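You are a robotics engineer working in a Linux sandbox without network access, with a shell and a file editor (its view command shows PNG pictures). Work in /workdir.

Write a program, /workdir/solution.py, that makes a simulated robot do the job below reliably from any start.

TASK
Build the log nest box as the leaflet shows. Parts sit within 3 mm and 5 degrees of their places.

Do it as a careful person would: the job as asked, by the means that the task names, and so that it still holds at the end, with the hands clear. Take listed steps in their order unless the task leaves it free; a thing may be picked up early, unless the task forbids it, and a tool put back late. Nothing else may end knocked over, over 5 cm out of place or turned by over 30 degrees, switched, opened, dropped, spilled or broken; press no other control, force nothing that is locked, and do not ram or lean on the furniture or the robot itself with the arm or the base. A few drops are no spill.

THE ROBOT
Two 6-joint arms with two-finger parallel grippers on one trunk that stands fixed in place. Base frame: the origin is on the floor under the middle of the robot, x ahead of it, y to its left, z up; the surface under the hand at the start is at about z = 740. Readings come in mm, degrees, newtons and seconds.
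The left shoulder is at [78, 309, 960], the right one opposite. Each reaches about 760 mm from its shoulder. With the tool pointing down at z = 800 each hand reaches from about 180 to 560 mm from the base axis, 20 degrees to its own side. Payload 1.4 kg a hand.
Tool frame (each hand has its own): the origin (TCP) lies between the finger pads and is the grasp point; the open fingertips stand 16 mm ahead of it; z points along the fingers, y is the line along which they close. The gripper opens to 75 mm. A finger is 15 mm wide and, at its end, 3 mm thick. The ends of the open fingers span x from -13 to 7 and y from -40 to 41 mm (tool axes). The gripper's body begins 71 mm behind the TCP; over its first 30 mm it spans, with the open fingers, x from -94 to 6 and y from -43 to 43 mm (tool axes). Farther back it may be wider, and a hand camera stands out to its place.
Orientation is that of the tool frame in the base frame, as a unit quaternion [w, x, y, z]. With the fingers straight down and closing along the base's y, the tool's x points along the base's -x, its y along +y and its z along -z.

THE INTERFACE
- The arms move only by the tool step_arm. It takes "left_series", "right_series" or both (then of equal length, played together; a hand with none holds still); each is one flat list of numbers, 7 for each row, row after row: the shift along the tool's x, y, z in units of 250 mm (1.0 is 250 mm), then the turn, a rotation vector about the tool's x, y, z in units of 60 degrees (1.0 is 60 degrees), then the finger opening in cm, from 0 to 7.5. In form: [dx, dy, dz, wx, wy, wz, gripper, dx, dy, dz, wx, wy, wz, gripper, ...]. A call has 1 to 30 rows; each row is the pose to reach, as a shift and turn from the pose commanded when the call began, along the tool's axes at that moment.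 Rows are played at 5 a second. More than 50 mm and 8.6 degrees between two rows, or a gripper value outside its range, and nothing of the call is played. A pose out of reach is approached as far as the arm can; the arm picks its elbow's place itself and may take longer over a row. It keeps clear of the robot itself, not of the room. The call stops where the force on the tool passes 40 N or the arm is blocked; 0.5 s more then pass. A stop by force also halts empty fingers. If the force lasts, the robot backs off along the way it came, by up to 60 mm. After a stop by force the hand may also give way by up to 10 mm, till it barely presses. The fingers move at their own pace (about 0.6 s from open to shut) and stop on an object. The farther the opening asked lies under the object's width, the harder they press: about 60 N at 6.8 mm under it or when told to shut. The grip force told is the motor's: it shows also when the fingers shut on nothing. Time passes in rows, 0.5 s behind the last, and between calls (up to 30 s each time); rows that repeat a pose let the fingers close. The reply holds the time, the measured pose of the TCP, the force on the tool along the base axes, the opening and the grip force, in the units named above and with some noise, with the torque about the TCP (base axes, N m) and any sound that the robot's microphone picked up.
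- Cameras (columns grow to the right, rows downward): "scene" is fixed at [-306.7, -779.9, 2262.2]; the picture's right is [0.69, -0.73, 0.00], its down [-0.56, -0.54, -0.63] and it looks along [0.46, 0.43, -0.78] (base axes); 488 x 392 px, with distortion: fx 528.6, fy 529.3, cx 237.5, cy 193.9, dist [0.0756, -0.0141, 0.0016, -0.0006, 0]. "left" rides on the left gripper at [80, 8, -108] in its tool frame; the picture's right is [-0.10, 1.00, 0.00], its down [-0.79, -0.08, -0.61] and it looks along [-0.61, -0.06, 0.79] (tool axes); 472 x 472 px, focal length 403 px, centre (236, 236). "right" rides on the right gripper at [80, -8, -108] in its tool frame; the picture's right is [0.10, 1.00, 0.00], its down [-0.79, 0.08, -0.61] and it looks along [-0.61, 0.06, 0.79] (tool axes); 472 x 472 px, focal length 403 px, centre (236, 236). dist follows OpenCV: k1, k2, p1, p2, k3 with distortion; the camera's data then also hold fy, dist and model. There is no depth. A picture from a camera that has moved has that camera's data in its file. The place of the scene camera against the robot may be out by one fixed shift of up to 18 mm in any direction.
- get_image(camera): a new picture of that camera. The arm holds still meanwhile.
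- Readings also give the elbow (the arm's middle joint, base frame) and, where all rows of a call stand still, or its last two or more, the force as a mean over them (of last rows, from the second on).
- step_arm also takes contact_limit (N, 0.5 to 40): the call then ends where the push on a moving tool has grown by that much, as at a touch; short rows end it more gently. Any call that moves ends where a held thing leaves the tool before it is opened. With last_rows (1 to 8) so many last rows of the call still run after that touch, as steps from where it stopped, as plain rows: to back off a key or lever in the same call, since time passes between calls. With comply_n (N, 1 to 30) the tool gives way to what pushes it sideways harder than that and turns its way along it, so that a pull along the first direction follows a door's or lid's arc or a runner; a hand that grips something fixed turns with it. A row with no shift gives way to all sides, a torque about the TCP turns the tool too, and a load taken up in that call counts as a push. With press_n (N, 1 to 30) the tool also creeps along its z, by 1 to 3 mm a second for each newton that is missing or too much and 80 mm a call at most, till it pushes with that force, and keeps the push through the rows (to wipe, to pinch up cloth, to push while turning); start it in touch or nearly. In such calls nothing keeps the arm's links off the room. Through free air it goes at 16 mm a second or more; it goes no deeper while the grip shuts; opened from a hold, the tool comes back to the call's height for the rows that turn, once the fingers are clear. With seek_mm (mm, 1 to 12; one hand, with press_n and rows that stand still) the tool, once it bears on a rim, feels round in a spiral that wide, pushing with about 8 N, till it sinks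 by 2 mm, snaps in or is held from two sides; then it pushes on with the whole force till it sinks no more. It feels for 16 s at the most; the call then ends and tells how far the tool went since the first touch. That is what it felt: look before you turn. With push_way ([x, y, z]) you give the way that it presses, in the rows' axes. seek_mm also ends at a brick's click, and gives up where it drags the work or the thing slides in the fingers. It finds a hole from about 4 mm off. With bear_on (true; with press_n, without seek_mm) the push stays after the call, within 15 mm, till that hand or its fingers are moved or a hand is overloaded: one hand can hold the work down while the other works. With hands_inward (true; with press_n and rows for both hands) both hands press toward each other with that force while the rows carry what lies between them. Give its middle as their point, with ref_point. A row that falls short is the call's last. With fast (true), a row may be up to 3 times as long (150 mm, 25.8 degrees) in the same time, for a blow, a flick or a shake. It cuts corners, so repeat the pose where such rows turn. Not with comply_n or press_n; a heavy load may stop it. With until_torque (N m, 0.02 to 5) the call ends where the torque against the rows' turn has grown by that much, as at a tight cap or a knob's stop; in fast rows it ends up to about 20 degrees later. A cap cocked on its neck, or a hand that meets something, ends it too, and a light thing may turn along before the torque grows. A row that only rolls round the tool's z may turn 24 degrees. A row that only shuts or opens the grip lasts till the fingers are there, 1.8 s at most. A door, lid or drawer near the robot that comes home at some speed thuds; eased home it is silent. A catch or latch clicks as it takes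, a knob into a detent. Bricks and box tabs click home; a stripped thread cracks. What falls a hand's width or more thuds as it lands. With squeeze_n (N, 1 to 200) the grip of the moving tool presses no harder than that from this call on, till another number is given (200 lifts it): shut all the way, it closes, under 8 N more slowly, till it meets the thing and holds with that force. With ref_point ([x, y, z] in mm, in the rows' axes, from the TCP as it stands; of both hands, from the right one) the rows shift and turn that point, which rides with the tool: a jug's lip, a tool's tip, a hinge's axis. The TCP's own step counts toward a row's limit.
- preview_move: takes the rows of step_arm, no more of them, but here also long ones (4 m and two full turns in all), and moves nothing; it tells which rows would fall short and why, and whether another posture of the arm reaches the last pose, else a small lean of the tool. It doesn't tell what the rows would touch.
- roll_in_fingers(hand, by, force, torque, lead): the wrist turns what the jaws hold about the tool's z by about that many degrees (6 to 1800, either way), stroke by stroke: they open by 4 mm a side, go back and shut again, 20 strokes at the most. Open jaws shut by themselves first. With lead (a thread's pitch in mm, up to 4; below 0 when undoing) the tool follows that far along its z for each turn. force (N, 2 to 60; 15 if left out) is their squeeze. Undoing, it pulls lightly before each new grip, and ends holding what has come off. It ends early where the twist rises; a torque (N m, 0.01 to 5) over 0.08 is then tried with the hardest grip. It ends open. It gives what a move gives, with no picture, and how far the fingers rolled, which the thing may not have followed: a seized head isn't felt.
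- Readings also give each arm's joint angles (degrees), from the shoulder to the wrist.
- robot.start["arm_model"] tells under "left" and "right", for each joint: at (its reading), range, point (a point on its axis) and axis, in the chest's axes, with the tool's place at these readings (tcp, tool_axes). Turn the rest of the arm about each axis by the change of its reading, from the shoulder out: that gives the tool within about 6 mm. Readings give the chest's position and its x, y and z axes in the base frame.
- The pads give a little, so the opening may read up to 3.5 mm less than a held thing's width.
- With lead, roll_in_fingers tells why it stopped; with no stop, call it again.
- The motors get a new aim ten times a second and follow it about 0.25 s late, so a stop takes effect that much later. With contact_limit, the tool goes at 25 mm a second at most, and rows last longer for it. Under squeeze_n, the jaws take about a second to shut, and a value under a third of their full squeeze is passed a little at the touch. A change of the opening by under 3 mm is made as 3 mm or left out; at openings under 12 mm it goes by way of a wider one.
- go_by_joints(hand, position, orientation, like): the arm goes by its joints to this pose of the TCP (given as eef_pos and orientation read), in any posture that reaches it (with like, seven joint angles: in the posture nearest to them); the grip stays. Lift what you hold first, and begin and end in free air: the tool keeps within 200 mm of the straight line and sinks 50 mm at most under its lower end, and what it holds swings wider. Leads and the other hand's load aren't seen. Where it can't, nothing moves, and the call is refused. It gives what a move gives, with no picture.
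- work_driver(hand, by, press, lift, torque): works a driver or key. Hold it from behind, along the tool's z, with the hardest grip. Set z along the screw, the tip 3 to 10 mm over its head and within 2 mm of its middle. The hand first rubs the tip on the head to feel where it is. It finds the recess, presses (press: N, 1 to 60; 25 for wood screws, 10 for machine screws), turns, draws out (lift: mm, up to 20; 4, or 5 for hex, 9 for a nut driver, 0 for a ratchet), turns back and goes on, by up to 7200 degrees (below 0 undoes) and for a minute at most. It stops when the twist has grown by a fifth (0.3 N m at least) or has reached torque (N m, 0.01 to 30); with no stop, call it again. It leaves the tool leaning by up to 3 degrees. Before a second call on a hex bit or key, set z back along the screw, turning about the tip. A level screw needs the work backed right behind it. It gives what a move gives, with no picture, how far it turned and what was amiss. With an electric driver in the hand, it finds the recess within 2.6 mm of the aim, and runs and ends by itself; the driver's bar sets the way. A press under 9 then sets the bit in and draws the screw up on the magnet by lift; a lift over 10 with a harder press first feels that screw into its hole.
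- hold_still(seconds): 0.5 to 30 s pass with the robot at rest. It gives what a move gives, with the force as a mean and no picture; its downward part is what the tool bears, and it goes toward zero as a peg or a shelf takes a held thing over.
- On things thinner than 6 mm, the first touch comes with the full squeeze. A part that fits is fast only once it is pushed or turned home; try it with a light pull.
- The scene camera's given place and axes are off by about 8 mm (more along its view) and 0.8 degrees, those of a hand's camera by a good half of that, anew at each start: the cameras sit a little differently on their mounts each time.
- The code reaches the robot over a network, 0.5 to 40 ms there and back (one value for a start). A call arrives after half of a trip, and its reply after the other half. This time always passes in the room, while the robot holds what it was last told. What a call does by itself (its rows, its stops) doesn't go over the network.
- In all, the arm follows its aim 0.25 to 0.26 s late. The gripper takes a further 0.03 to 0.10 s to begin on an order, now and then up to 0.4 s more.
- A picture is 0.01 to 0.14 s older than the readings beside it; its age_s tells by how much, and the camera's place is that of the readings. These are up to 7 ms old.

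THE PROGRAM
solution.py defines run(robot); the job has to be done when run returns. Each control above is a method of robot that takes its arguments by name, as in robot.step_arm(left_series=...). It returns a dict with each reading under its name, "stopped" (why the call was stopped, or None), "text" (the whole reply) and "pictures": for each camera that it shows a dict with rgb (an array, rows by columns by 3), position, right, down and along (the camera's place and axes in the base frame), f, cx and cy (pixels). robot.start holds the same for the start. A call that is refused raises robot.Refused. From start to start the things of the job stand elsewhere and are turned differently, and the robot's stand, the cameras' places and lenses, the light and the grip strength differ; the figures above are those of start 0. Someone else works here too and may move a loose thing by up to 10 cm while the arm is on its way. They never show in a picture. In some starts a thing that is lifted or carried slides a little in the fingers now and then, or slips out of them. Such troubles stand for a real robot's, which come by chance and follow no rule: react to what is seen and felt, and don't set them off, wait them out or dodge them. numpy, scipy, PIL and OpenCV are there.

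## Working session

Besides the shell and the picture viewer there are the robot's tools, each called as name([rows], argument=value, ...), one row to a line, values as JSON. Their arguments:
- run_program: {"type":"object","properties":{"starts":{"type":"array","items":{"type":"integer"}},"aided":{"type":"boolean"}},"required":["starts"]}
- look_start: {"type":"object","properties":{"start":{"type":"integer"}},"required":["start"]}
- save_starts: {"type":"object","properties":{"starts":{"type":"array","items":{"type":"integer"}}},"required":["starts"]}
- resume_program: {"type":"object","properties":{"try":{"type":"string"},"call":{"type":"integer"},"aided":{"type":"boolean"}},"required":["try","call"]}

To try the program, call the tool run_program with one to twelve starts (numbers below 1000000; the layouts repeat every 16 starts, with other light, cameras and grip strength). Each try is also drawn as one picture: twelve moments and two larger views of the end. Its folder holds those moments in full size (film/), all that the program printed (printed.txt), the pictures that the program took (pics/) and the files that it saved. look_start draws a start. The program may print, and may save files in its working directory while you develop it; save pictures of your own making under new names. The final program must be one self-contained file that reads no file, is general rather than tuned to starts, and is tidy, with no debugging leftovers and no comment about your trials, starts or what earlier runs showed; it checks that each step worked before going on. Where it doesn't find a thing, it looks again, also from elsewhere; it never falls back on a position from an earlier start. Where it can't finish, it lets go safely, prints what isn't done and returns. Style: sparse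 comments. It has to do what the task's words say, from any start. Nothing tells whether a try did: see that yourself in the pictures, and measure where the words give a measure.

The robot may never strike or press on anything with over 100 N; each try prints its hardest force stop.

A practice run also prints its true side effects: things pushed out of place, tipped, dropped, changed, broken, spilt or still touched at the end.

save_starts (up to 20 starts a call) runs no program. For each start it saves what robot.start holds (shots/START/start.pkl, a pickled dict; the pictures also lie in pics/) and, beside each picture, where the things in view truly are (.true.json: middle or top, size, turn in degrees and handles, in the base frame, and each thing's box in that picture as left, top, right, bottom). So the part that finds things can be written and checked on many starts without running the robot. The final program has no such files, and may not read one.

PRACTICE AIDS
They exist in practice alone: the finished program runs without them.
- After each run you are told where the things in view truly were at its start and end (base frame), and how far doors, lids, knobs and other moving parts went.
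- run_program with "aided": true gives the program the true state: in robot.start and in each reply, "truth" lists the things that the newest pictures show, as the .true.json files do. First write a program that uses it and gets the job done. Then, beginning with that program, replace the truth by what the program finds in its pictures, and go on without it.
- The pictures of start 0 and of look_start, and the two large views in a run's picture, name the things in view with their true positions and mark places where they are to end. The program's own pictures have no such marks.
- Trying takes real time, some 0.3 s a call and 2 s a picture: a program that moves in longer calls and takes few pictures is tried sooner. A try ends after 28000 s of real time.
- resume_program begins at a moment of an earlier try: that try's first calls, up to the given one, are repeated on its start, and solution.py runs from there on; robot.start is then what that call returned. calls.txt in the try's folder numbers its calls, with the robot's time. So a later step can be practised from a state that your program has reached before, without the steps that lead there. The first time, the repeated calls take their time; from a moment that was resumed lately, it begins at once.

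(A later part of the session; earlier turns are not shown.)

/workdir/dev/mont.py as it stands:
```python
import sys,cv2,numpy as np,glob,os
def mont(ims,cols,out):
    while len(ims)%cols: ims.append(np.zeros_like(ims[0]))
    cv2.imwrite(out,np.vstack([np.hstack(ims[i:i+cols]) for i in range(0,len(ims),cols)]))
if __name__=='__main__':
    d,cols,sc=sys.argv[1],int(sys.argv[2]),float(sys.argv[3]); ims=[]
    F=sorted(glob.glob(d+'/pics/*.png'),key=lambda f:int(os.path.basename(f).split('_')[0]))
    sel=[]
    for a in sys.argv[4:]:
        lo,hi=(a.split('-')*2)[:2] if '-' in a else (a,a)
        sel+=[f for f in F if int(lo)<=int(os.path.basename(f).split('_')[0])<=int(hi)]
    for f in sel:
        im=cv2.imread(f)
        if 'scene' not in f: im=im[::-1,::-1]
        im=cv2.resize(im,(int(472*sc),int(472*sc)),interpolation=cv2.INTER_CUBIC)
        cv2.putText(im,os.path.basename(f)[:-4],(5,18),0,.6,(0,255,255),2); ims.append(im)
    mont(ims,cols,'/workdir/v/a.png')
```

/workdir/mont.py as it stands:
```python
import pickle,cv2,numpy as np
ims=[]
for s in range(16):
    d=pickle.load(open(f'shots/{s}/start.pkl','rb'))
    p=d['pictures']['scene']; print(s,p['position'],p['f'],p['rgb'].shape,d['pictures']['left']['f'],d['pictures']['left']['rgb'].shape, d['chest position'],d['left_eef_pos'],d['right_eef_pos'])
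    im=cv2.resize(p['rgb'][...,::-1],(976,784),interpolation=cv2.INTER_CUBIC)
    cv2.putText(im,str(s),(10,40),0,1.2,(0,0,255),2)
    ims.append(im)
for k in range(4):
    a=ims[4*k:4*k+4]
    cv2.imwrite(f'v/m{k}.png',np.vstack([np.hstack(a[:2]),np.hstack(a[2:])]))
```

```bash
cd /workdir && cat src/d_hand.py src/e_plan.py
```

```text
# ---------------------------------------------------------------- arms

FRICTION = np.array([0.25, 0.8, 0.45, 0.35, 0.3, 0.4])
STIFFNESS = np.array([80, 80, 80, 10, 10, 10.0]) * 1000 * RAD


def lattice(xs, ys, zs, step=17):
    """Points on the surface of a box."""
    points = box(*(np.linspace(a, b, int((b - a) / step) + 2) for a, b in (xs, ys, zs)))
    return points[((points == points.min(0)) | (points == points.max(0))).any(1)]


FINGER_POINTS = np.array([(x, y, z) for z, back, thick in ((16, -6, 3), (6, -13, 4.5), (-4, -22, 6), (-14, -31, 8),
                                                           (-28, -43, 14), (-43, -56, 20), (-60, -68, 25))
                          for x in np.linspace(back, 6.5, 2 - back // 20) for y in (0, thick)])
BODY_POINTS = np.vstack([lattice((-94, 10), (-46, 46), (-101, -66)), lattice((-85, 5), (-42, 42), (-190, -120), 35),
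                         lattice((70, 108), (-26, 26), (-136, -98))])


def hand_points(opening):
    finger = FINGER_POINTS + [0, opening / 2, 0]
    return np.vstack([finger, finger * [1, -1, 1], BODY_POINTS])


def between(a, b, step=12):
    """Poses along the straight way from a to b, without a."""
    twist = to_twist(inv(a) @ b)
    n = int(max(norm(twist[:3]) / step, norm(twist[3:]) * 3 / step)) + 1
    return [a @ from_twist(twist * (i + 1) / n) for i in range(n)]


def polar(side, bearing, radius, height, pitch=0):
    return pose(None, axis_of(side) * [1, 1, 0]) @ turn("z", bearing * side) @ shift(radius, 0, height) @ turn("y", -pitch) @ DOWN


class Stopped(Exception):
    """A move did not run to its end."""


class Hand:
    """An arm with its gripper and camera. Poses given to it are true poses, not read ones."""

    def __init__(self, robot, name, world):
        self.robot, self.name, self.side, self.world = robot, name, SIDE[name], world
        self.camera, self.held, self.view = Camera(self.side), None, None
        self.aim, self.grip, self.sag, self.joints = None, 75.0, np.array([0, 0.15, 0.12, 0, 0, 0]), None
        self.home = inverse(self.side, polar(self.side, 22, 215, 1000))
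        self.read(robot.start)

    def read(self, reply):
        self.reading = pose(Rotation.from_quat(np.roll(reply[self.name + "_orientation"], -1)).as_matrix(),
                            reply[self.name + "_eef_pos"])
        self.opening, joints = reply[self.name + "_gripper_width"], inverse(self.side, self.reading)
        if np.isnan(joints).any():
            joints = np.delete(reply[self.name + "_joint angles"], 2)
        if self.joints is not None:
            self.world.travelled(self.side, np.abs(joints - self.joints).sum())
        self.joints = joints
        self.aim = joints if self.aim is None else self.aim
        self.lag = np.clip((self.aim + self.sag - joints) / FRICTION, -1, 1)

    def error(self, q, lag):
        return from_twist(error_terms(self.side, q, lag) @ self.world.errors[self.side])

    @property
    def pose(self):
        return self.reading @ self.error(self.joints, self.lag)

    def pose_at(self, q):
        return forward(self.side, q) @ self.error(q, np.zeros(6))

    def solve(self, tool, near=None):
        """Joint readings that put the tool truly at a pose; NaN where there are none."""
        q = inverse(self.side, tool) if near is None else near
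        if np.isnan(q).any():
            q = inverse(self.side, shift(*(axis_of(self.side) - tool[:3, 3]) * 0.05) @ tool)
        for _ in range(2):
            if not np.isnan(q).any():
                q = inverse(self.side, tool @ inv(self.error(q, np.zeros(6))))
        return q

    def jump(self, q):
        """An absolute move, after which the commanded pose is known exactly."""
        m = forward(self.side, q)
        reply = self.robot.go_by_joints(hand=self.name, position=m[:3, 3].tolist(),
                                        orientation=np.roll(Rotation.from_matrix(m[:3, :3]).as_quat(), 1).tolist())
        self.aim = q
        self.read(reply)

    def play(self, path, grip=None, pace=1.0, **options):
        """Run through joint commands, adding rows where the steps are too long."""
        self.grip = self.grip if grip is None else grip
        rows, last = [], self.aim
        for q in path:
            for n in itertools.count(1):
                steps = [last + (q - last) * i / n for i in range(n + 1)]
                poses = [forward(self.side, s) for s in steps]
                moves = [to_twist(inv(a) @ b) for a, b in zip(poses, poses[1:])]
                if all(norm(t[:3]) < 48 * pace and norm(t[3:]) < 8.3 * pace for t in moves):
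                    break
            rows, last = rows + steps[1:], q
        for i in range(0, len(rows), 30):
            back, chunk = inv(forward(self.side, self.aim)), rows[i:i + 30]
            series = [[*to_twist(back @ forward(self.side, q)) / np.repeat([250, 60], 3), self.grip / 10] for q in chunk]
            reply = self.robot.step_arm(**{self.name + "_series": np.ravel(series).tolist()}, **options)
            self.aim = None if reply["stopped"] else chunk[-1]
            self.read(reply)
            if reply["stopped"]:
                raise Stopped(reply["stopped"])

    def dither(self, q, size=2.1, rows=7):
        """A fading shiver that leaves each joint in the middle of its friction band."""
        swings = np.linspace(size, 1.0, rows) * (-1) ** np.arange(rows)
        return [q - self.sag + FRICTION * [1, 1, -1, 1, 1, 1] * s for s in swings] + [q - self.sag]

    def settle(self, path, grip=None, pace=1.0):
        self.play([q - self.sag for q in path] + self.dither(path[-1]), grip, pace)
        self.sag += 0.35 * np.clip(self.joints - path[-1], -0.6, 0.6)

    def line(self, goal, step=12, start=None):
        """Joint path of a straight move, as far as it is within reach."""
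        path, q = [], self.joints
        for m in between(self.pose if start is None else start, goal, step):
            q = self.solve(m, q)
            if joint_room(q) < -3:
                break
            path.append(q)
        return path

    def leading(self, path):
        """Commands that lead a slow path by the joints' friction."""
        steps = np.diff([self.joints, *path], axis=0)
        return list(path - self.sag + FRICTION * np.clip(steps / 0.12, -1, 1)) if path else []

    def glide(self, goal, step=12, grip=None):
        self.play(self.leading(self.line(goal, step)), grip)

    def give(self, force):
        """Change of the joint commands that makes the tool push with a force in newtons."""
        return jacobian(self.side, self.joints)[:3].T @ (self.reading[:3, :3].T @ force) / RAD / STIFFNESS

    def fingers(self, grip, **options):
        self.play([self.aim], grip, **options)

    def snap(self):
        return self.robot.get_image(camera=self.name)["pictures"][self.name]

    def look(self, picture=None):
        self.view = View(picture or self.snap(), self.camera, self.opening)
        self.world.observe(self, self.view)
        self.view.maps = {}


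# ---------------------------------------------------------------- planning

class Seat:
    """Where a part belongs, in the floor's frame, and the seats that carry it."""

    def __init__(self, name, kind, local, below=(), holed=None):
        self.name, self.kind, self.local, self.below, self.holed, self.part = name, kind, local, below, holed, None


def make_seats(front):
    """The leaflet's steps. front is the sign of the floor's y at the entrance."""
    seats, lengthwise = [], turn("z", 90)
    for k in range(4):
        below = seats[-2:]
        seats += [Seat(f"long log {2 * k + i + 1}", "long", shift(s * SHORT_NOTCH, 0, 16 + 28 * k) @ lengthwise, below)
                  for i, s in enumerate((1, -1))]
        kind, below = "short" if k < 3 else "gable", seats[-2:]
        seats += [Seat(f"short log {2 * k + i + 1}" if k < 3 else ("plain gable", "holed gable")[i], kind,
                       shift(0, s * LONG_NOTCH, 30 + 28 * k), below, s == front if k == 3 else None)
                  for i, s in enumerate((-front, front))]
    return seats + [Seat("ridge log", "ridge", shift(z=165.4) @ lengthwise, seats[-2:]),
                    Seat("roof", "roof", shift(z=127.2) @ lengthwise, seats[-2:])]


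class Grasps:
    """Ways to take a kind of part: tool poses in the part's frame, cheapest first."""

    # height of the fingertips over the underside, width there, opening, offsets along the part
    TABLE_OF = {"long": (4, 18, 36, (-14, -28, -42)), "short": (4, 18, 36, (-12, -24, -32)),
                "gable": (29, 18, 40, (-20, -30)), "ridge": (2.5, 15, 33, (-14, -28, -40)),
                "roof": (66, 14, 32, (-6, -18, -45, -75)), "floor": (18.5, 18, 40, (0, -16, -32))}

    def __init__(self, kind):
        tips, self.width, opening, offsets = self.TABLE_OF[kind]
        rows = []
        for lane, facing, offset, pitch, tilt in itertools.product(
                (-LONG_NOTCH, LONG_NOTCH) if kind == "floor" else (0,), (0, 180), offsets, (0, 8, 15, 21, 27, 33, 38),
                (0, *np.outer((8, 15, 22, 28, 34, 40), (1, -1)).ravel())):
            lean = turn("x", tilt) @ turn("y", -pitch) @ DOWN
            gap = opening if tilt == 0 else self.width * np.cos(tilt * RAD) + 20 * abs(np.sin(tilt * RAD)) + 9
            lowest = apply(lean, box((6.2,), (-gap / 2 - 3, gap / 2 + 3), (16.2,)))[:, 2].min()
            height = (tips if tilt == 0 else tips - 2) - lowest
            middle = tips + (10 if kind in ("long", "short", "gable") else 6)
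            aside = -np.tan(tilt * RAD) * (height - middle)
            cost = abs(pitch - 17) / 14 + (offsets[0] - offset) / 22 + abs(tilt) / 3 + 3 * (tilt != 0)
            rows.append((cost, shift(0, lane) @ turn("z", facing) @ shift(offset, aside, height) @ lean, gap, tilt, offset))
        rows.sort(key=lambda r: r[0])
        self.cost, self.tool, self.opening, self.tilt, self.offset = map(np.array, zip(*rows))


GRASPS = {kind: Grasps(kind) for kind in KIT}
HALF_TURN = turn("z", 180)
BACK_OFF = {"long": 52, "short": 52, "gable": 58, "ridge": 45, "roof": 45, "floor": 50}


class Plan:
    """One hand takes one part with one grasp and brings it to a goal pose."""

    def __init__(self, hand, part, index, cost=0.0, goal=None):
        grasps = GRASPS[part.kind]
        self.hand, self.part, self.cost, self.goal = hand, part, cost, goal
        self.tool, self.opening, self.tilt = grasps.tool[index], grasps.opening[index], grasps.tilt[index]


def clearance(points, bodies):
    """Least distance from points to (shape, pose) bodies, up to 60 mm."""
    points, least = points.reshape(-1, 3), 60.0
    for shape, m in bodies:
        near = points[norm(points - apply(m, shape.centre)) < norm(shape.size) / 2 + 60]
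        if len(near):
            least = min(least, shape.distance(apply(inv(m), near)).min())
    return least


def swept(poses, points):
    poses = np.array(poses)
    return points @ poses[:, :3, :3].transpose(0, 2, 1) + poses[:, None, :3, 3]


class Planner:
    def __init__(self, world, hands):
        self.world, self.hands = world, hands

    def obstacles(self, *ignored):
        return [(p.shape, p.pose) for p in self.world.parts if p not in ignored and not isinstance(p.parent, Hand)]

    @staticmethod
    def reaches(hand, tools, room):
        """Which of many nearby tool poses a hand reaches, allowing for its error about there."""
        raw = inverse(hand.side, tools)
        fine = joint_room(raw) > -12
        sample = raw[fine.argmax()] if fine.any() else hand.joints
        error = hand.pose_at(sample) @ inv(forward(hand.side, sample))
        return (joint_room(inverse(hand.side, inv(error) @ tools)) > room - 4) & (tools[..., 1, 3] * hand.side > -170)

    def can_work(self, hand, tool, away, opening, bodies, room):
        """Whether a hand can come to a pose from a pose farther away without touching anything."""
        if min(joint_room(hand.solve(m)) - r for m, r in ((tool, room), (away, 2))) < 0:
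            return False
        points = swept([away, *between(away, tool, 18)], hand_points(opening))
        body = points[:, -len(BODY_POINTS):]
        return clearance(points, bodies) > 2.5 and clearance(body, bodies) > 9 and body[..., 2].min() > TABLE + 10

    def takes(self, hand, part, bodies=None, at=None, allowed=True):
        """Plans for taking a part, cheapest first."""
        grasps, at = GRASPS[part.kind], part.pose if at is None else at
        bodies = self.obstacles(part) if bodies is None else bodies
        built = isinstance(part.parent, Part)
        for i in np.flatnonzero(self.reaches(hand, at @ grasps.tool, 5) & allowed)[:60]:
            tool = at @ grasps.tool[i]
            away = shift(z=BACK_OFF[part.kind]) @ tool if built else tool @ shift(z=-BACK_OFF[part.kind])
            near = [b for b in bodies if not built or norm(apply(inv(b[1]), part.middle)[:2]) > 12]
            if self.can_work(hand, tool, away, grasps.opening[i], near, 5):
                yield Plan(hand, part, i, grasps.cost[i])

    def level(self, kind):
        grasps = GRASPS[kind]
        return (grasps.tilt == 0) & (grasps.offset > (-20 if kind == "roof" else -99))

    def can_set(self, hand, kind, grasp, goal, bodies):
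        tool = goal @ grasp
        return self.can_work(hand, tool, shift(z=36) @ tool, GRASPS[kind].width + 12, bodies, 7)

    def transfer(self, part, goal, bodies):
        """The cheapest plan that brings a part straight to a goal pose, or to that pose turned half round."""
        best, grasps = None, GRASPS[part.kind]
        for hand, end in itertools.product(self.hands, (goal, goal @ HALF_TURN)):
            allowed = self.level(part.kind) & self.reaches(hand, end @ grasps.tool, 7)
            for plan in self.takes(hand, part, allowed=allowed):
                if self.can_set(hand, part.kind, plan.tool, end, bodies):
                    wrist = hand.solve(end @ plan.tool)
                    plan.goal, plan.cost = end, plan.cost + abs(wrist[5]) / 90
                    best = plan if best is None or plan.cost < best.cost else best
                    break
        return best

    def free_room(self, ignored=(), extra=()):
        """Per grid cell, the distance to the nearest part or table edge."""
        world = self.world
        taken = ~world.table_top() | (cv2.erode((world.foreign > 0).astype(np.uint8), np.ones((2, 2), np.uint8)) > 0)
        for shape, m in [*self.obstacles(*ignored), *extra]:
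            corners = (apply(m, shape.corners)[:, 1::-1] - GRID_ORIGIN[::-1]) / CELL - 0.5
            mask = np.zeros(GRID_SIZE, np.uint8)
            cv2.fillConvexPoly(mask, cv2.convexHull((corners * 16).astype(np.int32)), 1, shift=4)
            taken |= mask > 0
        return cv2.distanceTransform((~taken).astype(np.uint8), cv2.DIST_L2, 5) * CELL

    def spots(self, part, keep_out=()):
        """Free places on the table for a part, as poses, and the room round each."""
        room = self.free_room([part], keep_out)
        xy = self.world.cells[room > 25]
        yaws = np.array([turn("z", a) for a in range(0, 360, 15)])
        poses = np.repeat(yaws[None], len(xy), 0)
        poses[..., :2, 3], poses[..., 2, 3] = xy[:, None], TABLE
        poses = poses.reshape(-1, 4, 4)
        size = part.shape.size
        lanes = (0,) if size[1] < 30 else np.linspace(-1, 1, 5) * (size[1] / 2 - 9)
        least = room[self.world.cell_of(swept(poses, box(np.linspace(-1, 1, 7) * (size[0] / 2 - 6), lanes, (0,))))].min(1)
        return poses[least > 21], least[least > 21]

    def route(self, hand, goal):
        """A joint path to a goal that keeps the hand, and what it holds, clear of everything."""
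        points = hand_points(max(hand.opening, hand.grip))[::2]
        if hand.held:
            points = np.vstack([points, apply(hand.held.local, hand.held.shape.skin)])
        bodies, best = self.obstacles(), None
        errors = [hand.error(q, np.zeros(6)) for q in (hand.joints, goal)]

        def room_at(poses):
            cloud = swept(poses, points)
            return min(clearance(cloud, bodies), cloud[..., 2].min() - TABLE + 4)

        wanted = min(18, room_at([hand.pose]) - 2, room_at([hand.pose_at(goal)]) - 2)
        for height in (0, 815, 850, 885, 920, 955, 985, 1010):
            stops = [hand.joints, *self.raised(hand, hand.joints, height), *self.raised(hand, goal, height)[::-1], goal]
            qs = np.vstack([np.linspace(a, b, int(np.abs(a - b).max() / 2.5) + 2) for a, b in zip(stops, stops[1:])])
            share = np.abs(qs - qs[0]).sum(1) / (np.abs(qs - qs[0]).sum(1) + np.abs(qs - goal).sum(1) + 1e-9)
            room = room_at([forward(hand.side, q) @ errors[int(s > 0.5)] for q, s in zip(qs, share)])
            if best is None or room > best[0] + 1:
                best = (room, stops[1:])
            if room >= wanted:
                break
        note('route', hand.name, 'h', height, 'room %.0f wanted %.0f' % (best[0], wanted)) if best[0] < wanted else 0  #D
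        return best[1]

    @staticmethod
    def raised(hand, q, height):
        """Joint stops that lift the tool to a height, drawing it in where the reach demands."""
        tool, stops = hand.pose_at(q), []
        while tool[2, 3] < height - 3:
            rise, inward = min(35, height - tool[2, 3]), (axis_of(hand.side) - tool[:3, 3])[:2]
            for draw, lean in itertools.product((0, 12, 25, 45), (0, 8, -8)):
                higher = shift(*inward / norm(inward) * draw, rise) @ tool @ turn("y", lean)
                q = hand.solve(higher)
                if joint_room(q) > 0:
                    break
            else:
                break
            tool = higher
            stops.append(q)
        return stops
```

```bash
cd /workdir && cat src/f_task.py dev/wrap.py mk.py dev/lib.py
```

```text
# ---------------------------------------------------------------- the job

NOTCHES = {"long": LONG_NOTCH, "short": SHORT_NOTCH, "gable": SHORT_NOTCH, "ridge": LONG_NOTCH, "roof": LONG_NOTCH}
IN_HAND = np.diag([2.5, 0.4, 2.5, 1.2, 2.5, 0.7]) ** 2
IN_SEAT = np.diag([0.9, 0.9, 0.5, 1.5, 0.3, 0.6]) ** 2


class GiveUp(Exception):
    """The job cannot be finished."""


class Builder:
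    def __init__(self, robot):
        self.robot, self.world = robot, World()
        self.hands = [Hand(robot, name, self.world) for name in SIDE]
        self.planner, self.seats = Planner(self.world, self.hands), []
        self.lookouts = {}

    @property
    def floor(self):
        return next((p for p in self.world.parts if p.kind == "floor"), None)

    # ---- getting about

    def travel(self, hand, q, grip=None, exact=False):
        for other in self.hands:
            if other is not hand and np.abs(other.joints - other.home).max() > 5:
                other.play(self.planner.route(other, other.home))
        path, pace = self.planner.route(hand, q), 0.8 if hand.held else 1.0
        if exact:
            hand.settle(path, grip, pace)
        else:
            hand.play(path + [q], grip, pace)

    def recover(self, hand):
        """After a stop the commanded pose is unknown: rise into free air and set it anew."""
        for _ in range(3):
            try:
                hand.play(self.planner.raised(hand, hand.joints, min(hand.pose[2, 3] + 60, 1000)))
                hand.jump(np.clip(hand.joints, JOINT_MIN + 3, JOINT_MAX - 3))
                return
            except (Stopped, self.robot.Refused):
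                continue

    # ---- finding the parts

    def prepare(self):
        for hand in sorted(self.hands, key=lambda h: -h.side * h.reading[1, 3]):
            hand.jump(hand.home)
        for hand in self.hands:
            shots = [(self.robot.start["pictures"][hand.name], self.robot.start[hand.name + "_gripper_width"])]
            self.travel(hand, inverse(hand.side, polar(hand.side, -15, 280, 1000)))
            shots.append((hand.snap(), hand.opening))
            hand.camera.calibrate([(View(picture, hand.camera, opening), opening) for picture, opening in shots])
            hand.look(shots[1][0])
            for bearing, radius in ((-42, 350), (-15, 380), (10, 300)):
                self.travel(hand, inverse(hand.side, polar(hand.side, bearing, radius, 990)), 0)
                hand.look()

    def lookouts_of(self, hand):
        """Many poses to look from, as joints, and the pixels hidden with shut and with open fingers."""
        if hand not in self.lookouts:
            tools = np.array([polar(hand.side, *RNG.uniform((-65, 150, 935, 0), (55, 500, 1020, 22))) @
                              turn("z", RNG.uniform(-70, 70)) for _ in range(900)])
            q = inverse(hand.side, tools)
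            fine = (joint_room(q) > 3) & (tools[:, 0, 3] > 190) & (tools[:, 1, 3] * hand.side > -90)
            self.lookouts[hand] = (q[fine], tools[fine], {g: hand.camera.hidden(hand.view, g) for g in (0, 75)})
        return self.lookouts[hand]

    def best_lookout(self, groups, cells=None, facing=None):
        """The view that shows most: whole groups of points, each with a worth, and single grid cells."""
        world, best = self.world, (0.05, None, None, None, None)
        room = cv2.distanceTransform(world.table_top().astype(np.uint8), cv2.DIST_L2, 5)
        for hand in self.hands:
            qs, tools, hidden = self.lookouts_of(hand)
            eyes = hand.pose @ inv(hand.reading) @ tools @ hand.camera.mount
            backs, view = np.linalg.inv(eyes), hand.view
            safe = (np.abs(tools[:, 1, 3]) < 430) | (room[world.cell_of(tools[:, :3, 3] * [0, 1, 0] + [450, 0, 0])] > 7)
            effort = np.abs(qs - hand.joints).max(1) / 200 + 0.3 * (np.abs(hand.joints - hand.home).max() < 5)

            def shown(points, grip):
                points = swept(backs, points)
                uv = view.pixels(points)
                inside = (np.abs(uv - view.middle) < 215).all(-1) & (points[..., 2] > 100) & (points[..., 2] < 480)
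                return inside & ~view.lookup(grow(hidden[grip], 10), uv)

            for grip in hidden:
                hits = np.array([shown(points, grip).all(1) for points, _ in groups]).reshape(-1, len(qs))
                score = np.array([worth for _, worth in groups]) @ hits
                if cells is not None:
                    score = score + shown(cells[0], grip) @ cells[1]
                if facing is not None:
                    towards = eyes[:, :3, 3] - facing[:3, 3]
                    score = score * np.abs(towards @ facing[:3, 1]) / norm(towards)
                score = score * safe / (1 + effort) * RNG.uniform(0.8, 1, len(qs))
                i = score.argmax()
                if score[i] > best[0]:
                    best = (score[i], hand, qs[i], grip, hits[:, i])
        return best[1:]

    def search(self, needed=None):
        """Look about until all parts are known; with needed, give up on the others sooner."""
        world = self.world
        for count in range(45):
            if not world.missing() or (needed and count >= 10 and needed()):
                return
            leads = [p for p in world.leads if p.tries < 3]
            groups = [(apply(p.pose, p.shape.corners[::3] * [1.15, 1, 1]), 1 / (1 + p.tries)) for p in leads]
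            unseen = ((world.searched == 0) & grow(world.table_top(), 5))[::3, ::3]
            cells = np.c_[world.cells[::3, ::3][unseen], np.full(unseen.sum(), TABLE)]
            hand, q, grip, hits = self.best_lookout(groups, (cells, np.full(len(cells), 0.02)))
            if hand is None:
                world.searched[:], world.leads, world.upset = 0, [], True
                continue
            for lead in itertools.compress(leads, hits):
                lead.tries += 1
            note('search', world.missing(), len(leads), 'leads', hits.sum(), 'hits', len(cells), 'cells')  #D
            self.travel(hand, q, grip)
            hand.look()

    def holed_gable(self):
        """The loose gable with the entrance hole, once the pictures tell."""
        for _ in range(6):
            gables = [p for p in self.world.parts if p.kind == "gable"]
            marks = [p.hole[0] / (p.hole[1] + 1e-6) for p in gables]
            unsure = [p for p, mark in zip(gables, marks) if p.hole[1] < 0.5 and mark < 0.2 and p.parent is None]
            if not unsure or len(gables) < 2:
                break
            hand, q, grip, _ = self.best_lookout([(apply(unsure[0].pose, box((-25, 25), (0,), (5, 55))), 1)], facing=unsure[0].pose)
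            if hand:
                self.travel(hand, q, grip)
                hand.look()
        note('holes', marks, [p.hole[1] for p in gables])  #D
        return gables[int(np.argmax(marks))] if len(gables) > 1 or (marks and marks[0] > 0.11) else None

    # ---- taking and setting down

    def approach(self, plan):
        """Bring the open fingers round a part; False if it is no longer there."""
        hand, part = plan.hand, plan.part
        built, back = isinstance(part.parent, Part), BACK_OFF[part.kind]

        def away():
            return shift(z=back) @ part.pose @ plan.tool if built else part.pose @ plan.tool @ shift(z=-back)

        planned = part.pose
        for attempt in range(3):
            q = hand.solve(away())
            if joint_room(q) < -3:
                return False
            self.travel(hand, q, plan.opening, exact=True)
            hand.look()
            if part not in self.world.parts or norm(part.pose[:3, 3] - planned[:3, 3]) > 15:
                return False
            miss = to_twist(inv(hand.pose) @ away())
            note('approach', part.kind, 'miss', miss, 'seen', part.seen, 'q %.2f %.2f' % (part.quality, hand.view.quality))  #D
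            if hand.view.quality > 0.5 and norm(miss[:3]) < 5 and norm(miss[3:]) < 2.5:
                break
        hand.glide(part.pose @ plan.tool, 9)
        miss = to_twist(inv(hand.pose) @ part.pose @ plan.tool)
        note('at grasp', miss)  #D
        if norm(miss[:3]) > (1.5 if plan.tilt else 3):
            hand.play(hand.dither(hand.solve(part.pose @ plan.tool, hand.joints), 1.7, 5))
            note('at grasp', to_twist(inv(hand.pose) @ part.pose @ plan.tool))  #D
        return True

    def pinch(self, plan, force=200):
        hand = plan.hand
        hand.fingers(0, squeeze_n=force)
        note('pinch width', hand.opening, 'tilt', plan.tilt, 'pitch %.0f' % (np.arcsin(abs(plan.tool[0, 2])) / RAD))  #D
        return abs(hand.opening - GRASPS[plan.part.kind].width) < 2.5 or (plan.tilt != 0 and 12 < hand.opening < 30)

    def let_go(self, hand, opening, rise, along_fingers=False):
        hand.fingers(opening)
        hand.held = None
        hand.glide(hand.pose @ shift(z=-rise) if along_fingers else shift(z=rise) @ hand.pose, 14)

    def pick(self, plan):
        hand, part, world = plan.hand, plan.part, self.world
        part.tries += 1
        if not self.approach(plan):
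            return False
        built = isinstance(part.parent, Part)
        if not self.pinch(plan):
            world.loosen(part, flat_spread(part.local, 6, 4))
            self.let_go(hand, plan.opening, BACK_OFF[part.kind], not built)
            hand.look()
            return False
        if part.seat:
            part.seat.part, part.seat = None, None
        world.put(part, hand, self.in_fingers(hand, part), IN_HAND + np.diag([0, 0, 0, plan.tilt / 4, 0, 0]) ** 2)
        hand.held = part
        way = between(hand.pose, shift(z=36) @ hand.pose if built else shift(z=10) @ hand.pose @ shift(z=-38), 14)
        hand.play(hand.leading(hand.line(way[-1], 14)))
        before = part.local  #D
        hand.look()
        note('in hand', to_twist(inv(before) @ part.local), 'seen', part.seen, 'q %.2f' % part.quality, 'w', hand.opening)  #D
        return self.still_holds(hand)

    @staticmethod
    def in_fingers(hand, part):
        """Pose in the tool's frame of a part that the pads have centred and turned flat between them."""
        m, width = inv(hand.pose) @ part.pose, GRASPS[part.kind].width
        middle = apply(m, part.shape.centre * [1, 1, 0] + [0, 0, apply(inv(m), np.array([0, 0, 8.0]))[2]])
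        axis = np.cross(m[:3, 1], [0, np.sign(m[1, 1]), 0])
        angle = np.arcsin(norm(axis)) / RAD
        left = np.clip((hand.opening - width + 0.3) / 0.27, 0, angle) if hand.opening > width + 1 else 0
        square = from_twist(np.r_[0, 0, 0, axis / (norm(axis) + 1e-9) * (angle - left)])
        return shift(*middle * [1, 0, 1]) @ square @ shift(*-middle) @ m

    def still_holds(self, hand):
        if hand.held and hand.opening < 9:
            note('DROPPED', hand.held.kind, hand.held.middle)  #D
            self.world.lose(hand.held)
            hand.held = None
        return hand.held is not None

    def carry(self, hand, goal):
        """Bring the held part to a pose and look; False if it was lost on the way."""
        q = hand.solve(goal @ inv(hand.held.local))
        if joint_room(q) < -3:
            return False
        self.travel(hand, q, exact=True)
        if self.still_holds(hand):
            self.world.loosen(hand.held, np.diag([0.7, 0.05, 0.7, 0.1, 0.7, 0.1]) ** 2)
            hand.look()
        return self.still_holds(hand)

    def set_down(self, plan):
        hand, part, world = plan.hand, plan.part, self.world
        if not self.carry(hand, shift(z=30) @ plan.goal):
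            return False
        hand.glide(shift(z=-1.5) @ plan.goal @ inv(part.local), 7)
        at = part.pose
        world.put(part, None, on_table(*at[:2, 3], heading(at)), flat_spread(at, 3, 2))
        self.let_go(hand, plan.opening, BACK_OFF[part.kind], True)
        hand.look()
        note('set down', part.kind, part in world.parts, part.middle, 'q %.2f' % part.quality)  #D
        part.tries = 0
        return part in world.parts

    def relocate(self, part, usable, keep_out=()):
        """Move a loose part to a free place where usable(pose) holds."""
        planner, best = self.planner, None
        spots, room = planner.spots(part, keep_out)
        bodies = planner.obstacles(part)
        for hand in self.hands:
            radius = norm(spots[:, :2, 3] - axis_of(hand.side)[:2])
            effort = norm(spots[:, :3, 3] - part.middle) / 400 + np.abs(radius - 370) / 150 + 2 * np.exp((21 - room) / 14)
            for plan in itertools.islice(planner.takes(hand, part), 0, 9, 3):
                turned = inverse(hand.side, spots @ plan.tool)
                order = np.flatnonzero(joint_room(turned) > 8)
                cost = plan.cost + effort[order] + np.abs(turned[order, 5]) / 70 + RNG.random(len(order)) * 0.3
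                for k in np.argsort(cost)[:400:8]:
                    goal = spots[order[k]]
                    if best and cost[k] >= best.cost:
                        break
                    tool = goal @ plan.tool
                    if planner.can_work(hand, tool, tool @ shift(z=-55), plan.opening, bodies, 5) and usable(goal):
                        plan.goal, plan.cost, best = goal, cost[k], plan
                        break
        note('relocate', part.kind, part.middle, best and (best.hand.name, best.tilt, best.goal[:2, 3], round(best.cost, 1)))  #D
        return best is not None and self.pick(best) and self.set_down(best)

    def slide(self, plan):
        """Pinch a broad part and draw it over the table to the plan's goal."""
        hand, part = plan.hand, plan.part
        if not self.approach(plan):
            return
        if self.pinch(plan, 14 if plan.tilt else 200):
            hold = inv(part.pose) @ shift(z=1.5) @ hand.pose
            path = [hand.solve(m @ hold) for m in between(part.pose, plan.goal, 14)]
            hand.play(hand.leading(list(itertools.takewhile(lambda q: joint_room(q) > -3, path))))
            at = hand.pose @ inv(hold)
            self.world.put(part, None, on_table(*at[:2, 3], heading(at)), flat_spread(at, 7, 5))
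        self.let_go(hand, plan.opening, BACK_OFF[part.kind], True)
        hand.look()
        note('slid', part.kind, part in self.world.parts, part.middle, heading(part.pose), 'goal', plan.goal[:2, 3], heading(plan.goal))  #D

    def slide_plan(self, part, goal):
        plans, grasps, bodies = [], GRASPS[part.kind], self.planner.obstacles(part)
        for hand in self.hands:
            allowed = self.planner.reaches(hand, goal @ grasps.tool, 5)
            for plan in self.planner.takes(hand, part, allowed=allowed):
                way = [m @ plan.tool for m in between(part.pose, goal, 30)]
                if min(joint_room(hand.solve(m)) for m in way) > 2 and clearance(swept(way, hand_points(plan.opening)), bodies) > 6:
                    plan.goal = goal
                    plans.append(plan)
                    break
        return min(plans, key=lambda p: p.cost, default=None)

    # ---- the building site

    def seats_for(self, site):
        """The entrance faces the robot."""
        return make_seats(1 if site[:2, 1] @ [-1, 0.1] > 0 else -1)

    def strain(self, site):
        """How awkward the hardest seats are to reach with the floor at a pose."""
        total = 0
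        for seat in self.seats_for(site)[-8:]:
            grasps, level = GRASPS[seat.kind], self.planner.level(seat.kind)
            hand = self.hands[seat.kind in ("short", "roof")]
            tools = site @ seat.local @ grasps.tool[level]
            fine = self.planner.reaches(hand, tools, 14) & self.planner.reaches(hand, shift(z=40) @ tools, 9)
            total += grasps.cost[level][fine].min(initial=30)
        return total

    def in_the_way(self, part, goal, margin, end_margin):
        way = between(part.pose, goal, 25)
        return [p for p in self.world.loose() if p is not part and (
            clearance(apply(p.pose, p.shape.skin), [(part.shape, m) for m in way]) < margin or
            clearance(apply(p.pose, p.shape.skin), [(part.shape, goal)]) < end_margin)]

    def choose_site(self):
        floor, edge = self.floor, cv2.distanceTransform(self.world.table_top().astype(np.uint8), cv2.DIST_L2, 5) * CELL
        yaw, sites = heading(floor.pose), [floor.pose]
        sites += [on_table(x, y, yaw - wrap(yaw, 90)) for x in range(340, 480, 15) for y in range(-60, 61, 20)]
        costs = []
        for site in sites:
            inside = edge[self.world.cell_of(apply(site, floor.shape.corners))].min()
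            costs.append(0.5 * self.strain(site) + max(0, 28 - inside) + (site is not sites[0]) * 0.7 +
                         0.7 * len(self.in_the_way(floor, site, 8, 22)))
        note('site', sites[int(np.argmin(costs))][:2, 3], min(costs), 'now', costs[0], floor.middle)  #D
        return sites[int(np.argmin(costs))]

    def usable(self, part, seats, site):
        """A test of whether a part at a pose could later be taken to its seats."""
        seat = [s for s in seats if s.kind == part.kind and (s.part is None or s.part is part)][-1]
        bodies = [b for b in self.planner.obstacles(part, self.floor) if b[1][2, 3] < TABLE + 12]
        bodies += [(SHAPES[s.kind], site @ s.local) for s in seats[:seats.index(seat)]] + [(SHAPES["floor"], site)]
        grasps, level = GRASPS[part.kind], self.planner.level(part.kind)
        allowed = {hand: level & (self.planner.reaches(hand, site @ seat.local @ grasps.tool, 11) |
                                  self.planner.reaches(hand, site @ seat.local @ HALF_TURN @ grasps.tool, 11))
                   for hand in self.hands}
        return lambda at: any(next(self.planner.takes(hand, part, bodies, at, allowed[hand]), None) for hand in self.hands)

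    def set_up_site(self):
        """Bring the floor to where both arms can build on it, clearing its way first."""
        site = None
        for attempt in range(16):
            self.search()
            floor = self.floor
            if floor is None:
                raise GiveUp("the floor was not found")
            if site is None or attempt == 9:
                site = self.choose_site()
            miss = to_twist(inv(site) @ floor.pose)
            if norm(miss[:3]) < 12 and abs(miss[5]) < 6:
                return
            way = [(floor.shape, m) for m in between(floor.pose, site, 30)] + [(SITE_SURROUND, site)]
            blockers = sorted(self.in_the_way(floor, site, 8, 22), key=lambda p: (p.tries, p.middle[0]))
            plan = None if blockers else self.slide_plan(floor, site)
            if blockers:
                blockers[0].tries += 1
                self.guarded(self.relocate, blockers[0], self.usable(blockers[0], self.seats_for(site), site), way)
            elif plan:
                self.guarded(self.slide, plan)
            else:
                halfway = between(floor.pose, site, 35)
                plan = next(filter(None, (self.slide_plan(floor, m) for m in halfway[-2::-1])), None)
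                if plan is None:
                    raise GiveUp("the floor is out of reach")
                self.guarded(self.slide, plan)

    def guarded(self, action, *arguments):
        """Run one action; after a stop or with a part still in hand, get back to a safe state."""
        try:
            done = action(*arguments)
        except (Stopped, self.robot.Refused) as reason:
            note('STOPPED', reason)  #D
            done = False
            for hand in self.hands:
                self.still_holds(hand)
                if np.abs(hand.joints - hand.home).max() > 5:
                    if not hand.held:
                        hand.grip = max(hand.opening, 30)
                    self.recover(hand)
        return done

    # ---- seating a part

    def target(self, seat):
        """The seat's pose on the floor, moved most of the way to where its supports really are."""
        local = seat.local
        if len(seat.below) == 2 and all(s.part for s in seat.below):
            notch = []
            for s in seat.below:
                crossing = apply(inv(s.local), local[:3, 3]) * [1, 0, 0] + [0, 0, 21]
                if s.part.local[:3, 0] @ s.local[:3, 0] < 0:
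                    crossing[0] *= -1
                notch.append(apply(inv(local) @ s.part.local, crossing))
            a, b = sorted(notch, key=lambda n: n[0])
            middle = np.clip((a + b) / 2 * 0.7, -1.5, 1.5)
            local = local @ shift(*middle[:2]) @ turn("z", np.clip(0.7 * (b[1] - a[1]) / (b[0] - a[0]) / RAD, -1, 1))
        return self.floor.pose @ local

    def misfit(self, part, goal):
        """How far the part's two notches are from their places, along the goal's axes."""
        notches = box((-NOTCHES[part.kind], NOTCHES[part.kind]), (0,), (5,))
        return apply(inv(goal) @ part.pose, notches) - notches

    def seat_part(self, plan, seat):
        hand, part, world, floor = plan.hand, plan.part, self.world, self.floor
        flip = np.eye(4) if plan.goal[:3, 0] @ self.target(seat)[:3, 0] > 0 else HALF_TURN

        def goal():
            return self.target(seat) @ flip

        def joints_for(height):
            return hand.solve(shift(z=height) @ goal() @ inv(part.local), hand.joints)

        def report(tag):  #D
            note(tag, self.misfit(part, goal()).ravel(), 'roll %.1f' % to_twist(inv(goal()) @ part.pose)[3], 'q %.2f/%.2f' % (hand.view.quality, part.quality), part.seen)  #D

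        if not self.carry(hand, shift(z=36) @ goal()):
            return False
        report('hover')  #D
        for attempt in range(4):
            for _ in range(4):
                hand.settle([joints_for(19)])
                hand.look()
                if not self.still_holds(hand):
                    return False
                report('above')  #D
                miss = self.misfit(part, goal())
                if np.abs(miss[:, :2]).max() < 1.6 and np.abs(miss[:, 2] - 19).max() < 4:
                    break
            hand.play(hand.leading([joints_for(h) for h in (15, 12, 9, 6, 3, 0, -1.5)]))
            for force in (2, 4, 6, 0):
                world.loosen(floor, flat_spread(floor.local, 0.8, 0.4))
                world.loosen(part, np.diag([0.2, 0.05, 0.2, 0.1, 0.3, 0.1]) ** 2)
                hand.look()
                report('down')  #D
                seated = self.misfit(part, goal())[:, 2].max() < 2.2
                if seated or not force:
                    break
                hand.play(hand.dither(joints_for(-1) + hand.give(np.array([0, 0, -force])), 2.0, 8))
            if seated:
                break
            hand.glide(shift(z=19) @ goal() @ inv(part.local), 7)
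        world.put(part, floor, seat.local @ flip, IN_SEAT)
        seat.part, part.seat = part, seat
        self.let_go(hand, GRASPS[part.kind].width + 13, 50)
        world.loosen(floor, flat_spread(floor.local, 1, 0.5))
        hand.look()
        report('released')  #D
        return True

    def fill(self, seat):
        for attempt in range(8):
            def candidates():
                parts = self.world.loose(seat.kind)
                if seat.kind == "gable" and len(parts) > 1:
                    holed = self.holed_gable()
                    parts = [p for p in parts if (p is holed) == seat.holed]
                return parts

            self.search(candidates)
            parts, site = candidates(), self.floor.pose
            if not parts:
                raise GiveUp(f"no part was found for the {seat.name}")
            goal = self.target(seat)
            plans = [self.planner.transfer(p, goal, self.above(seat, p)) for p in parts]
            plans = sorted(filter(None, plans), key=lambda p: p.cost + norm(p.part.middle - site[:3, 3]) / 70 + p.part.tries)
            note('---', seat.name, 'plans', len(plans), plans and (plans[0].hand.name, plans[0].part.middle, round(plans[0].cost, 1)))  #D
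            if not plans:
                part = min(parts, key=lambda p: p.middle[0] + 50 * p.tries)
                part.tries += 1
                self.guarded(self.relocate, part, self.usable(part, self.seats, site), [(SITE_SURROUND, site)])
            elif self.guarded(self.pick, plans[0]) and self.guarded(self.seat_part, plans[0], seat):
                return
        raise GiveUp(f"the {seat.name} could not be seated")

    def above(self, seat, part):
        """What a hand must keep clear of at a seat: not the parts right under its fingers."""
        under = [s.part for s in self.seats if s.part and norm(s.local[:2, 3] - seat.local[:2, 3]) < 5]
        return self.planner.obstacles(part, self.floor, *under)

    def build(self):
        self.prepare()
        checkpoint(self)  #D
        self.carry_on()

    def carry_on(self):
        if not self.seats:
            self.set_up_site()
            self.seats = self.seats_for(self.floor.pose)
        for seat in self.seats:
            if seat.part is None:
                checkpoint(self)  #D
                self.fill(seat)


SITE_SURROUND = Shape([(OTHER, box((-125, 125), (-130, 130), (0, 100)))])


def run(robot):
    Builder(robot).build()


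# ---- development wrapper
import pickle as _pk, time as _t, os as _os, sys as _sys, traceback as _tb
np.set_printoptions(precision=1,suppress=True,linewidth=200,legacy='1.25')
class Rec:
    def __init__(s,robot,n=0): s.r=robot;s.start=robot.start;s.Refused=robot.Refused;s.n=n;s.log=[];s.clock=0
    def __getattr__(s,name):
        def call(**kw):
            try: o=getattr(s.r,name)(**kw)
            except s.Refused as e: s.log.append((name,kw,str(e)));raise
            s.n+=1;s.clock=o.get('clock',s.clock)
            if o.get('stopped'): note('STOP',o['stopped'],o['text'][-300:].replace('\n',' | '))
            c={k:v for k,v in o.items() if k!='pictures'};c['pictures']={h:{**p,'rgb':cv2.imencode('.png',p['rgb'])[1]} for h,p in o.get('pictures',{}).items()}
            _pk.dump((name,kw,c),_LOG);_LOG.flush()
            return o
        return call
def note(*a):
    print('%d'%REC.n,*a,file=_NOTES,flush=True)
class _P(_pk.Pickler):
    def persistent_id(s,o):
        if isinstance(o,Rec): return 'robot'
        if isinstance(o,type) and globals().get(o.__name__) is o: return 'class:'+o.__name__
        if isinstance(o,Shape):
            for k,v in SHAPES.items():
                if v is o: return 'shape:'+k
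class _U(_pk.Unpickler):
    def persistent_load(s,i): return REC if i=='robot' else SHAPES[i[6:]] if i.startswith('shape:') else globals()[i[6:]]
def checkpoint(b):
    note('checkpoint t=%.0f cpu=%.0f clock=%.0f'%(_t.time()-_T0,_t.process_time(),REC.clock))
    with open('ck_%04d.pkl'%REC.n,'wb') as f: _P(f).dump((b,RNG.bit_generator.state))
_look=Hand.look
def _dlook(self,picture=None):
    _look(self,picture);v=self.view;P=[p for p in self.world.parts if World.in_sight(v,p)]
    im=v.rgb[...,::-1].astype(np.uint8).copy();st=RNG.bit_generator.state
    _pk.dump((REC.n,self.name,v.eye,v.quality,[(p.kind,p.pose,p.fallen,type(p.parent).__name__,p.quality) for p in self.world.parts]),_VIEWS);_VIEWS.flush()
Hand.look=_dlook
_run=run
def run(robot):
    global REC,_LOG,_NOTES,_T0,_VIEWS
    _T0=_t.time();_LOG=open('log.pkl','wb');_NOTES=open('notes.txt','w');_VIEWS=open('views.pkl','wb');REC=Rec(robot)
    _pk.dump(robot.start,open('start.pkl','wb'))
    try:
        if RESUME:
            REC.n=int(RESUME[-8:-4]);b,st=_U(open(RESUME,'rb')).load();RNG.bit_generator.state=st;DEV(b) if DEV else b.carry_on()
        else: _run(REC)
    except Exception:
        note(_tb.format_exc());print(_tb.format_exc()[-500:])
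    note('END t=%.0f cpu=%.0f'%(_t.time()-_T0,_t.process_time()))
import sys,glob,re,shutil,os,time
src=''.join(open(f).read() for f in sorted(glob.glob('/workdir/src/[a-x]_*.py')))
if sys.argv[1:2]==['final']:
    src=''.join(l for l in src.splitlines(True) if not l.rstrip().endswith('#D'))
    src=re.sub(r'\n\n\n(?= )','\n\n',src)
else:
    src="import os;os.environ['OPENBLAS_NUM_THREADS']='1'\n"+src+open('/workdir/dev/wrap.py').read()+'RESUME=%r\nDEV=None\n'%(os.path.abspath(sys.argv[1]) if len(sys.argv)>1 and sys.argv[1]!='-' else None)
    for f in sys.argv[2:]: src+=open(f).read()
open('/workdir/solution.py','w').write(src);compile(src,'solution.py','exec')
os.makedirs('/workdir/old',exist_ok=True);shutil.copy('/workdir/solution.py','/workdir/old/%s.py'%time.strftime('%d_%H%M%S'))
import os;os.environ['OPENBLAS_NUM_THREADS']='1'
import pickle,time,json,sys,glob
for f in sorted(glob.glob('/workdir/src/[a-x]_*.py')): exec(compile(open(f).read(),f,'exec'))
np.set_printoptions(precision=2,suppress=True,linewidth=200)
from mont import mont
def truth(s):
    T={}
    for c in ['scene','left','right']:
        for t in json.load(open(f'/workdir/shots/{s}/pics/000_{c}.true.json'))['things']:
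            n={'nest box floor':'floor','long log':'long','short log':'short','holed gable':'gable','plain gable':'gable'}[t['name']]
            T[tuple(t['centre'])]=(n,np.array([*t['centre'][:2],t['yaw']],float),t['name'])
    return list(T.values())
def overlay(view,world,eye,sc=1,text=''):
    im=cv2.resize(view.rgb[...,::-1].astype(np.uint8),None,fx=sc,fy=sc,interpolation=cv2.INTER_CUBIC)
    P=[p for p in world.parts if World.in_sight(view,p)]
    if P:
        e=view.edges([(p.shape,inv(eye)@p.pose) for p in P],range(len(P)),4 if sc==1 else 3)
        col=dict(long=(0,0,255),short=(255,0,255),gable=(0,140,0),ridge=(0,255,255),floor=(255,255,0),roof=(255,255,255))
        for u,b in zip(e.uv,e.body): cv2.circle(im,tuple(np.round(((u+.5)*sc-.5)*8).astype(int)),5,(0,0,0) if P[b].fallen else col[P[b].kind],-1,cv2.LINE_AA,3)
    im=np.ascontiguousarray(im[::-1,::-1]);cv2.putText(im,text,(5,18),0,.55,(0,255,255),2);return im
```

```bash
cd /workdir && python3 mk.py && ls runs && cat dev/mont.py
```

```text
002_start1
003_start0
004_start3
005_start3
006_start0
006_start12
006_start2
006_start5
007_start0
007_start5
008_start0
import sys,cv2,numpy as np,glob,os
def mont(ims,cols,out):
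    while len(ims)%cols: ims.append(np.zeros_like(ims[0]))
    cv2.imwrite(out,np.vstack([np.hstack(ims[i:i+cols]) for i in range(0,len(ims),cols)]))
if __name__=='__main__':
    d,cols,sc=sys.argv[1],int(sys.argv[2]),float(sys.argv[3]); ims=[]
    F=sorted(glob.glob(d+'/pics/*.png'),key=lambda f:int(os.path.basename(f).split('_')[0]))
    sel=[]
    for a in sys.argv[4:]:
        lo,hi=(a.split('-')*2)[:2] if '-' in a else (a,a)
        sel+=[f for f in F if int(lo)<=int(os.path.basename(f).split('_')[0])<=int(hi)]
    for f in sel:
        im=cv2.imread(f)
        if 'scene' not in f: im=im[::-1,::-1]
        im=cv2.resize(im,(int(472*sc),int(472*sc)),interpolation=cv2.INTER_CUBIC)
        cv2.putText(im,os.path.basename(f)[:-4],(5,18),0,.6,(0,255,255),2); ims.append(im)
    mont(ims,cols,'/workdir/v/a.png')
```

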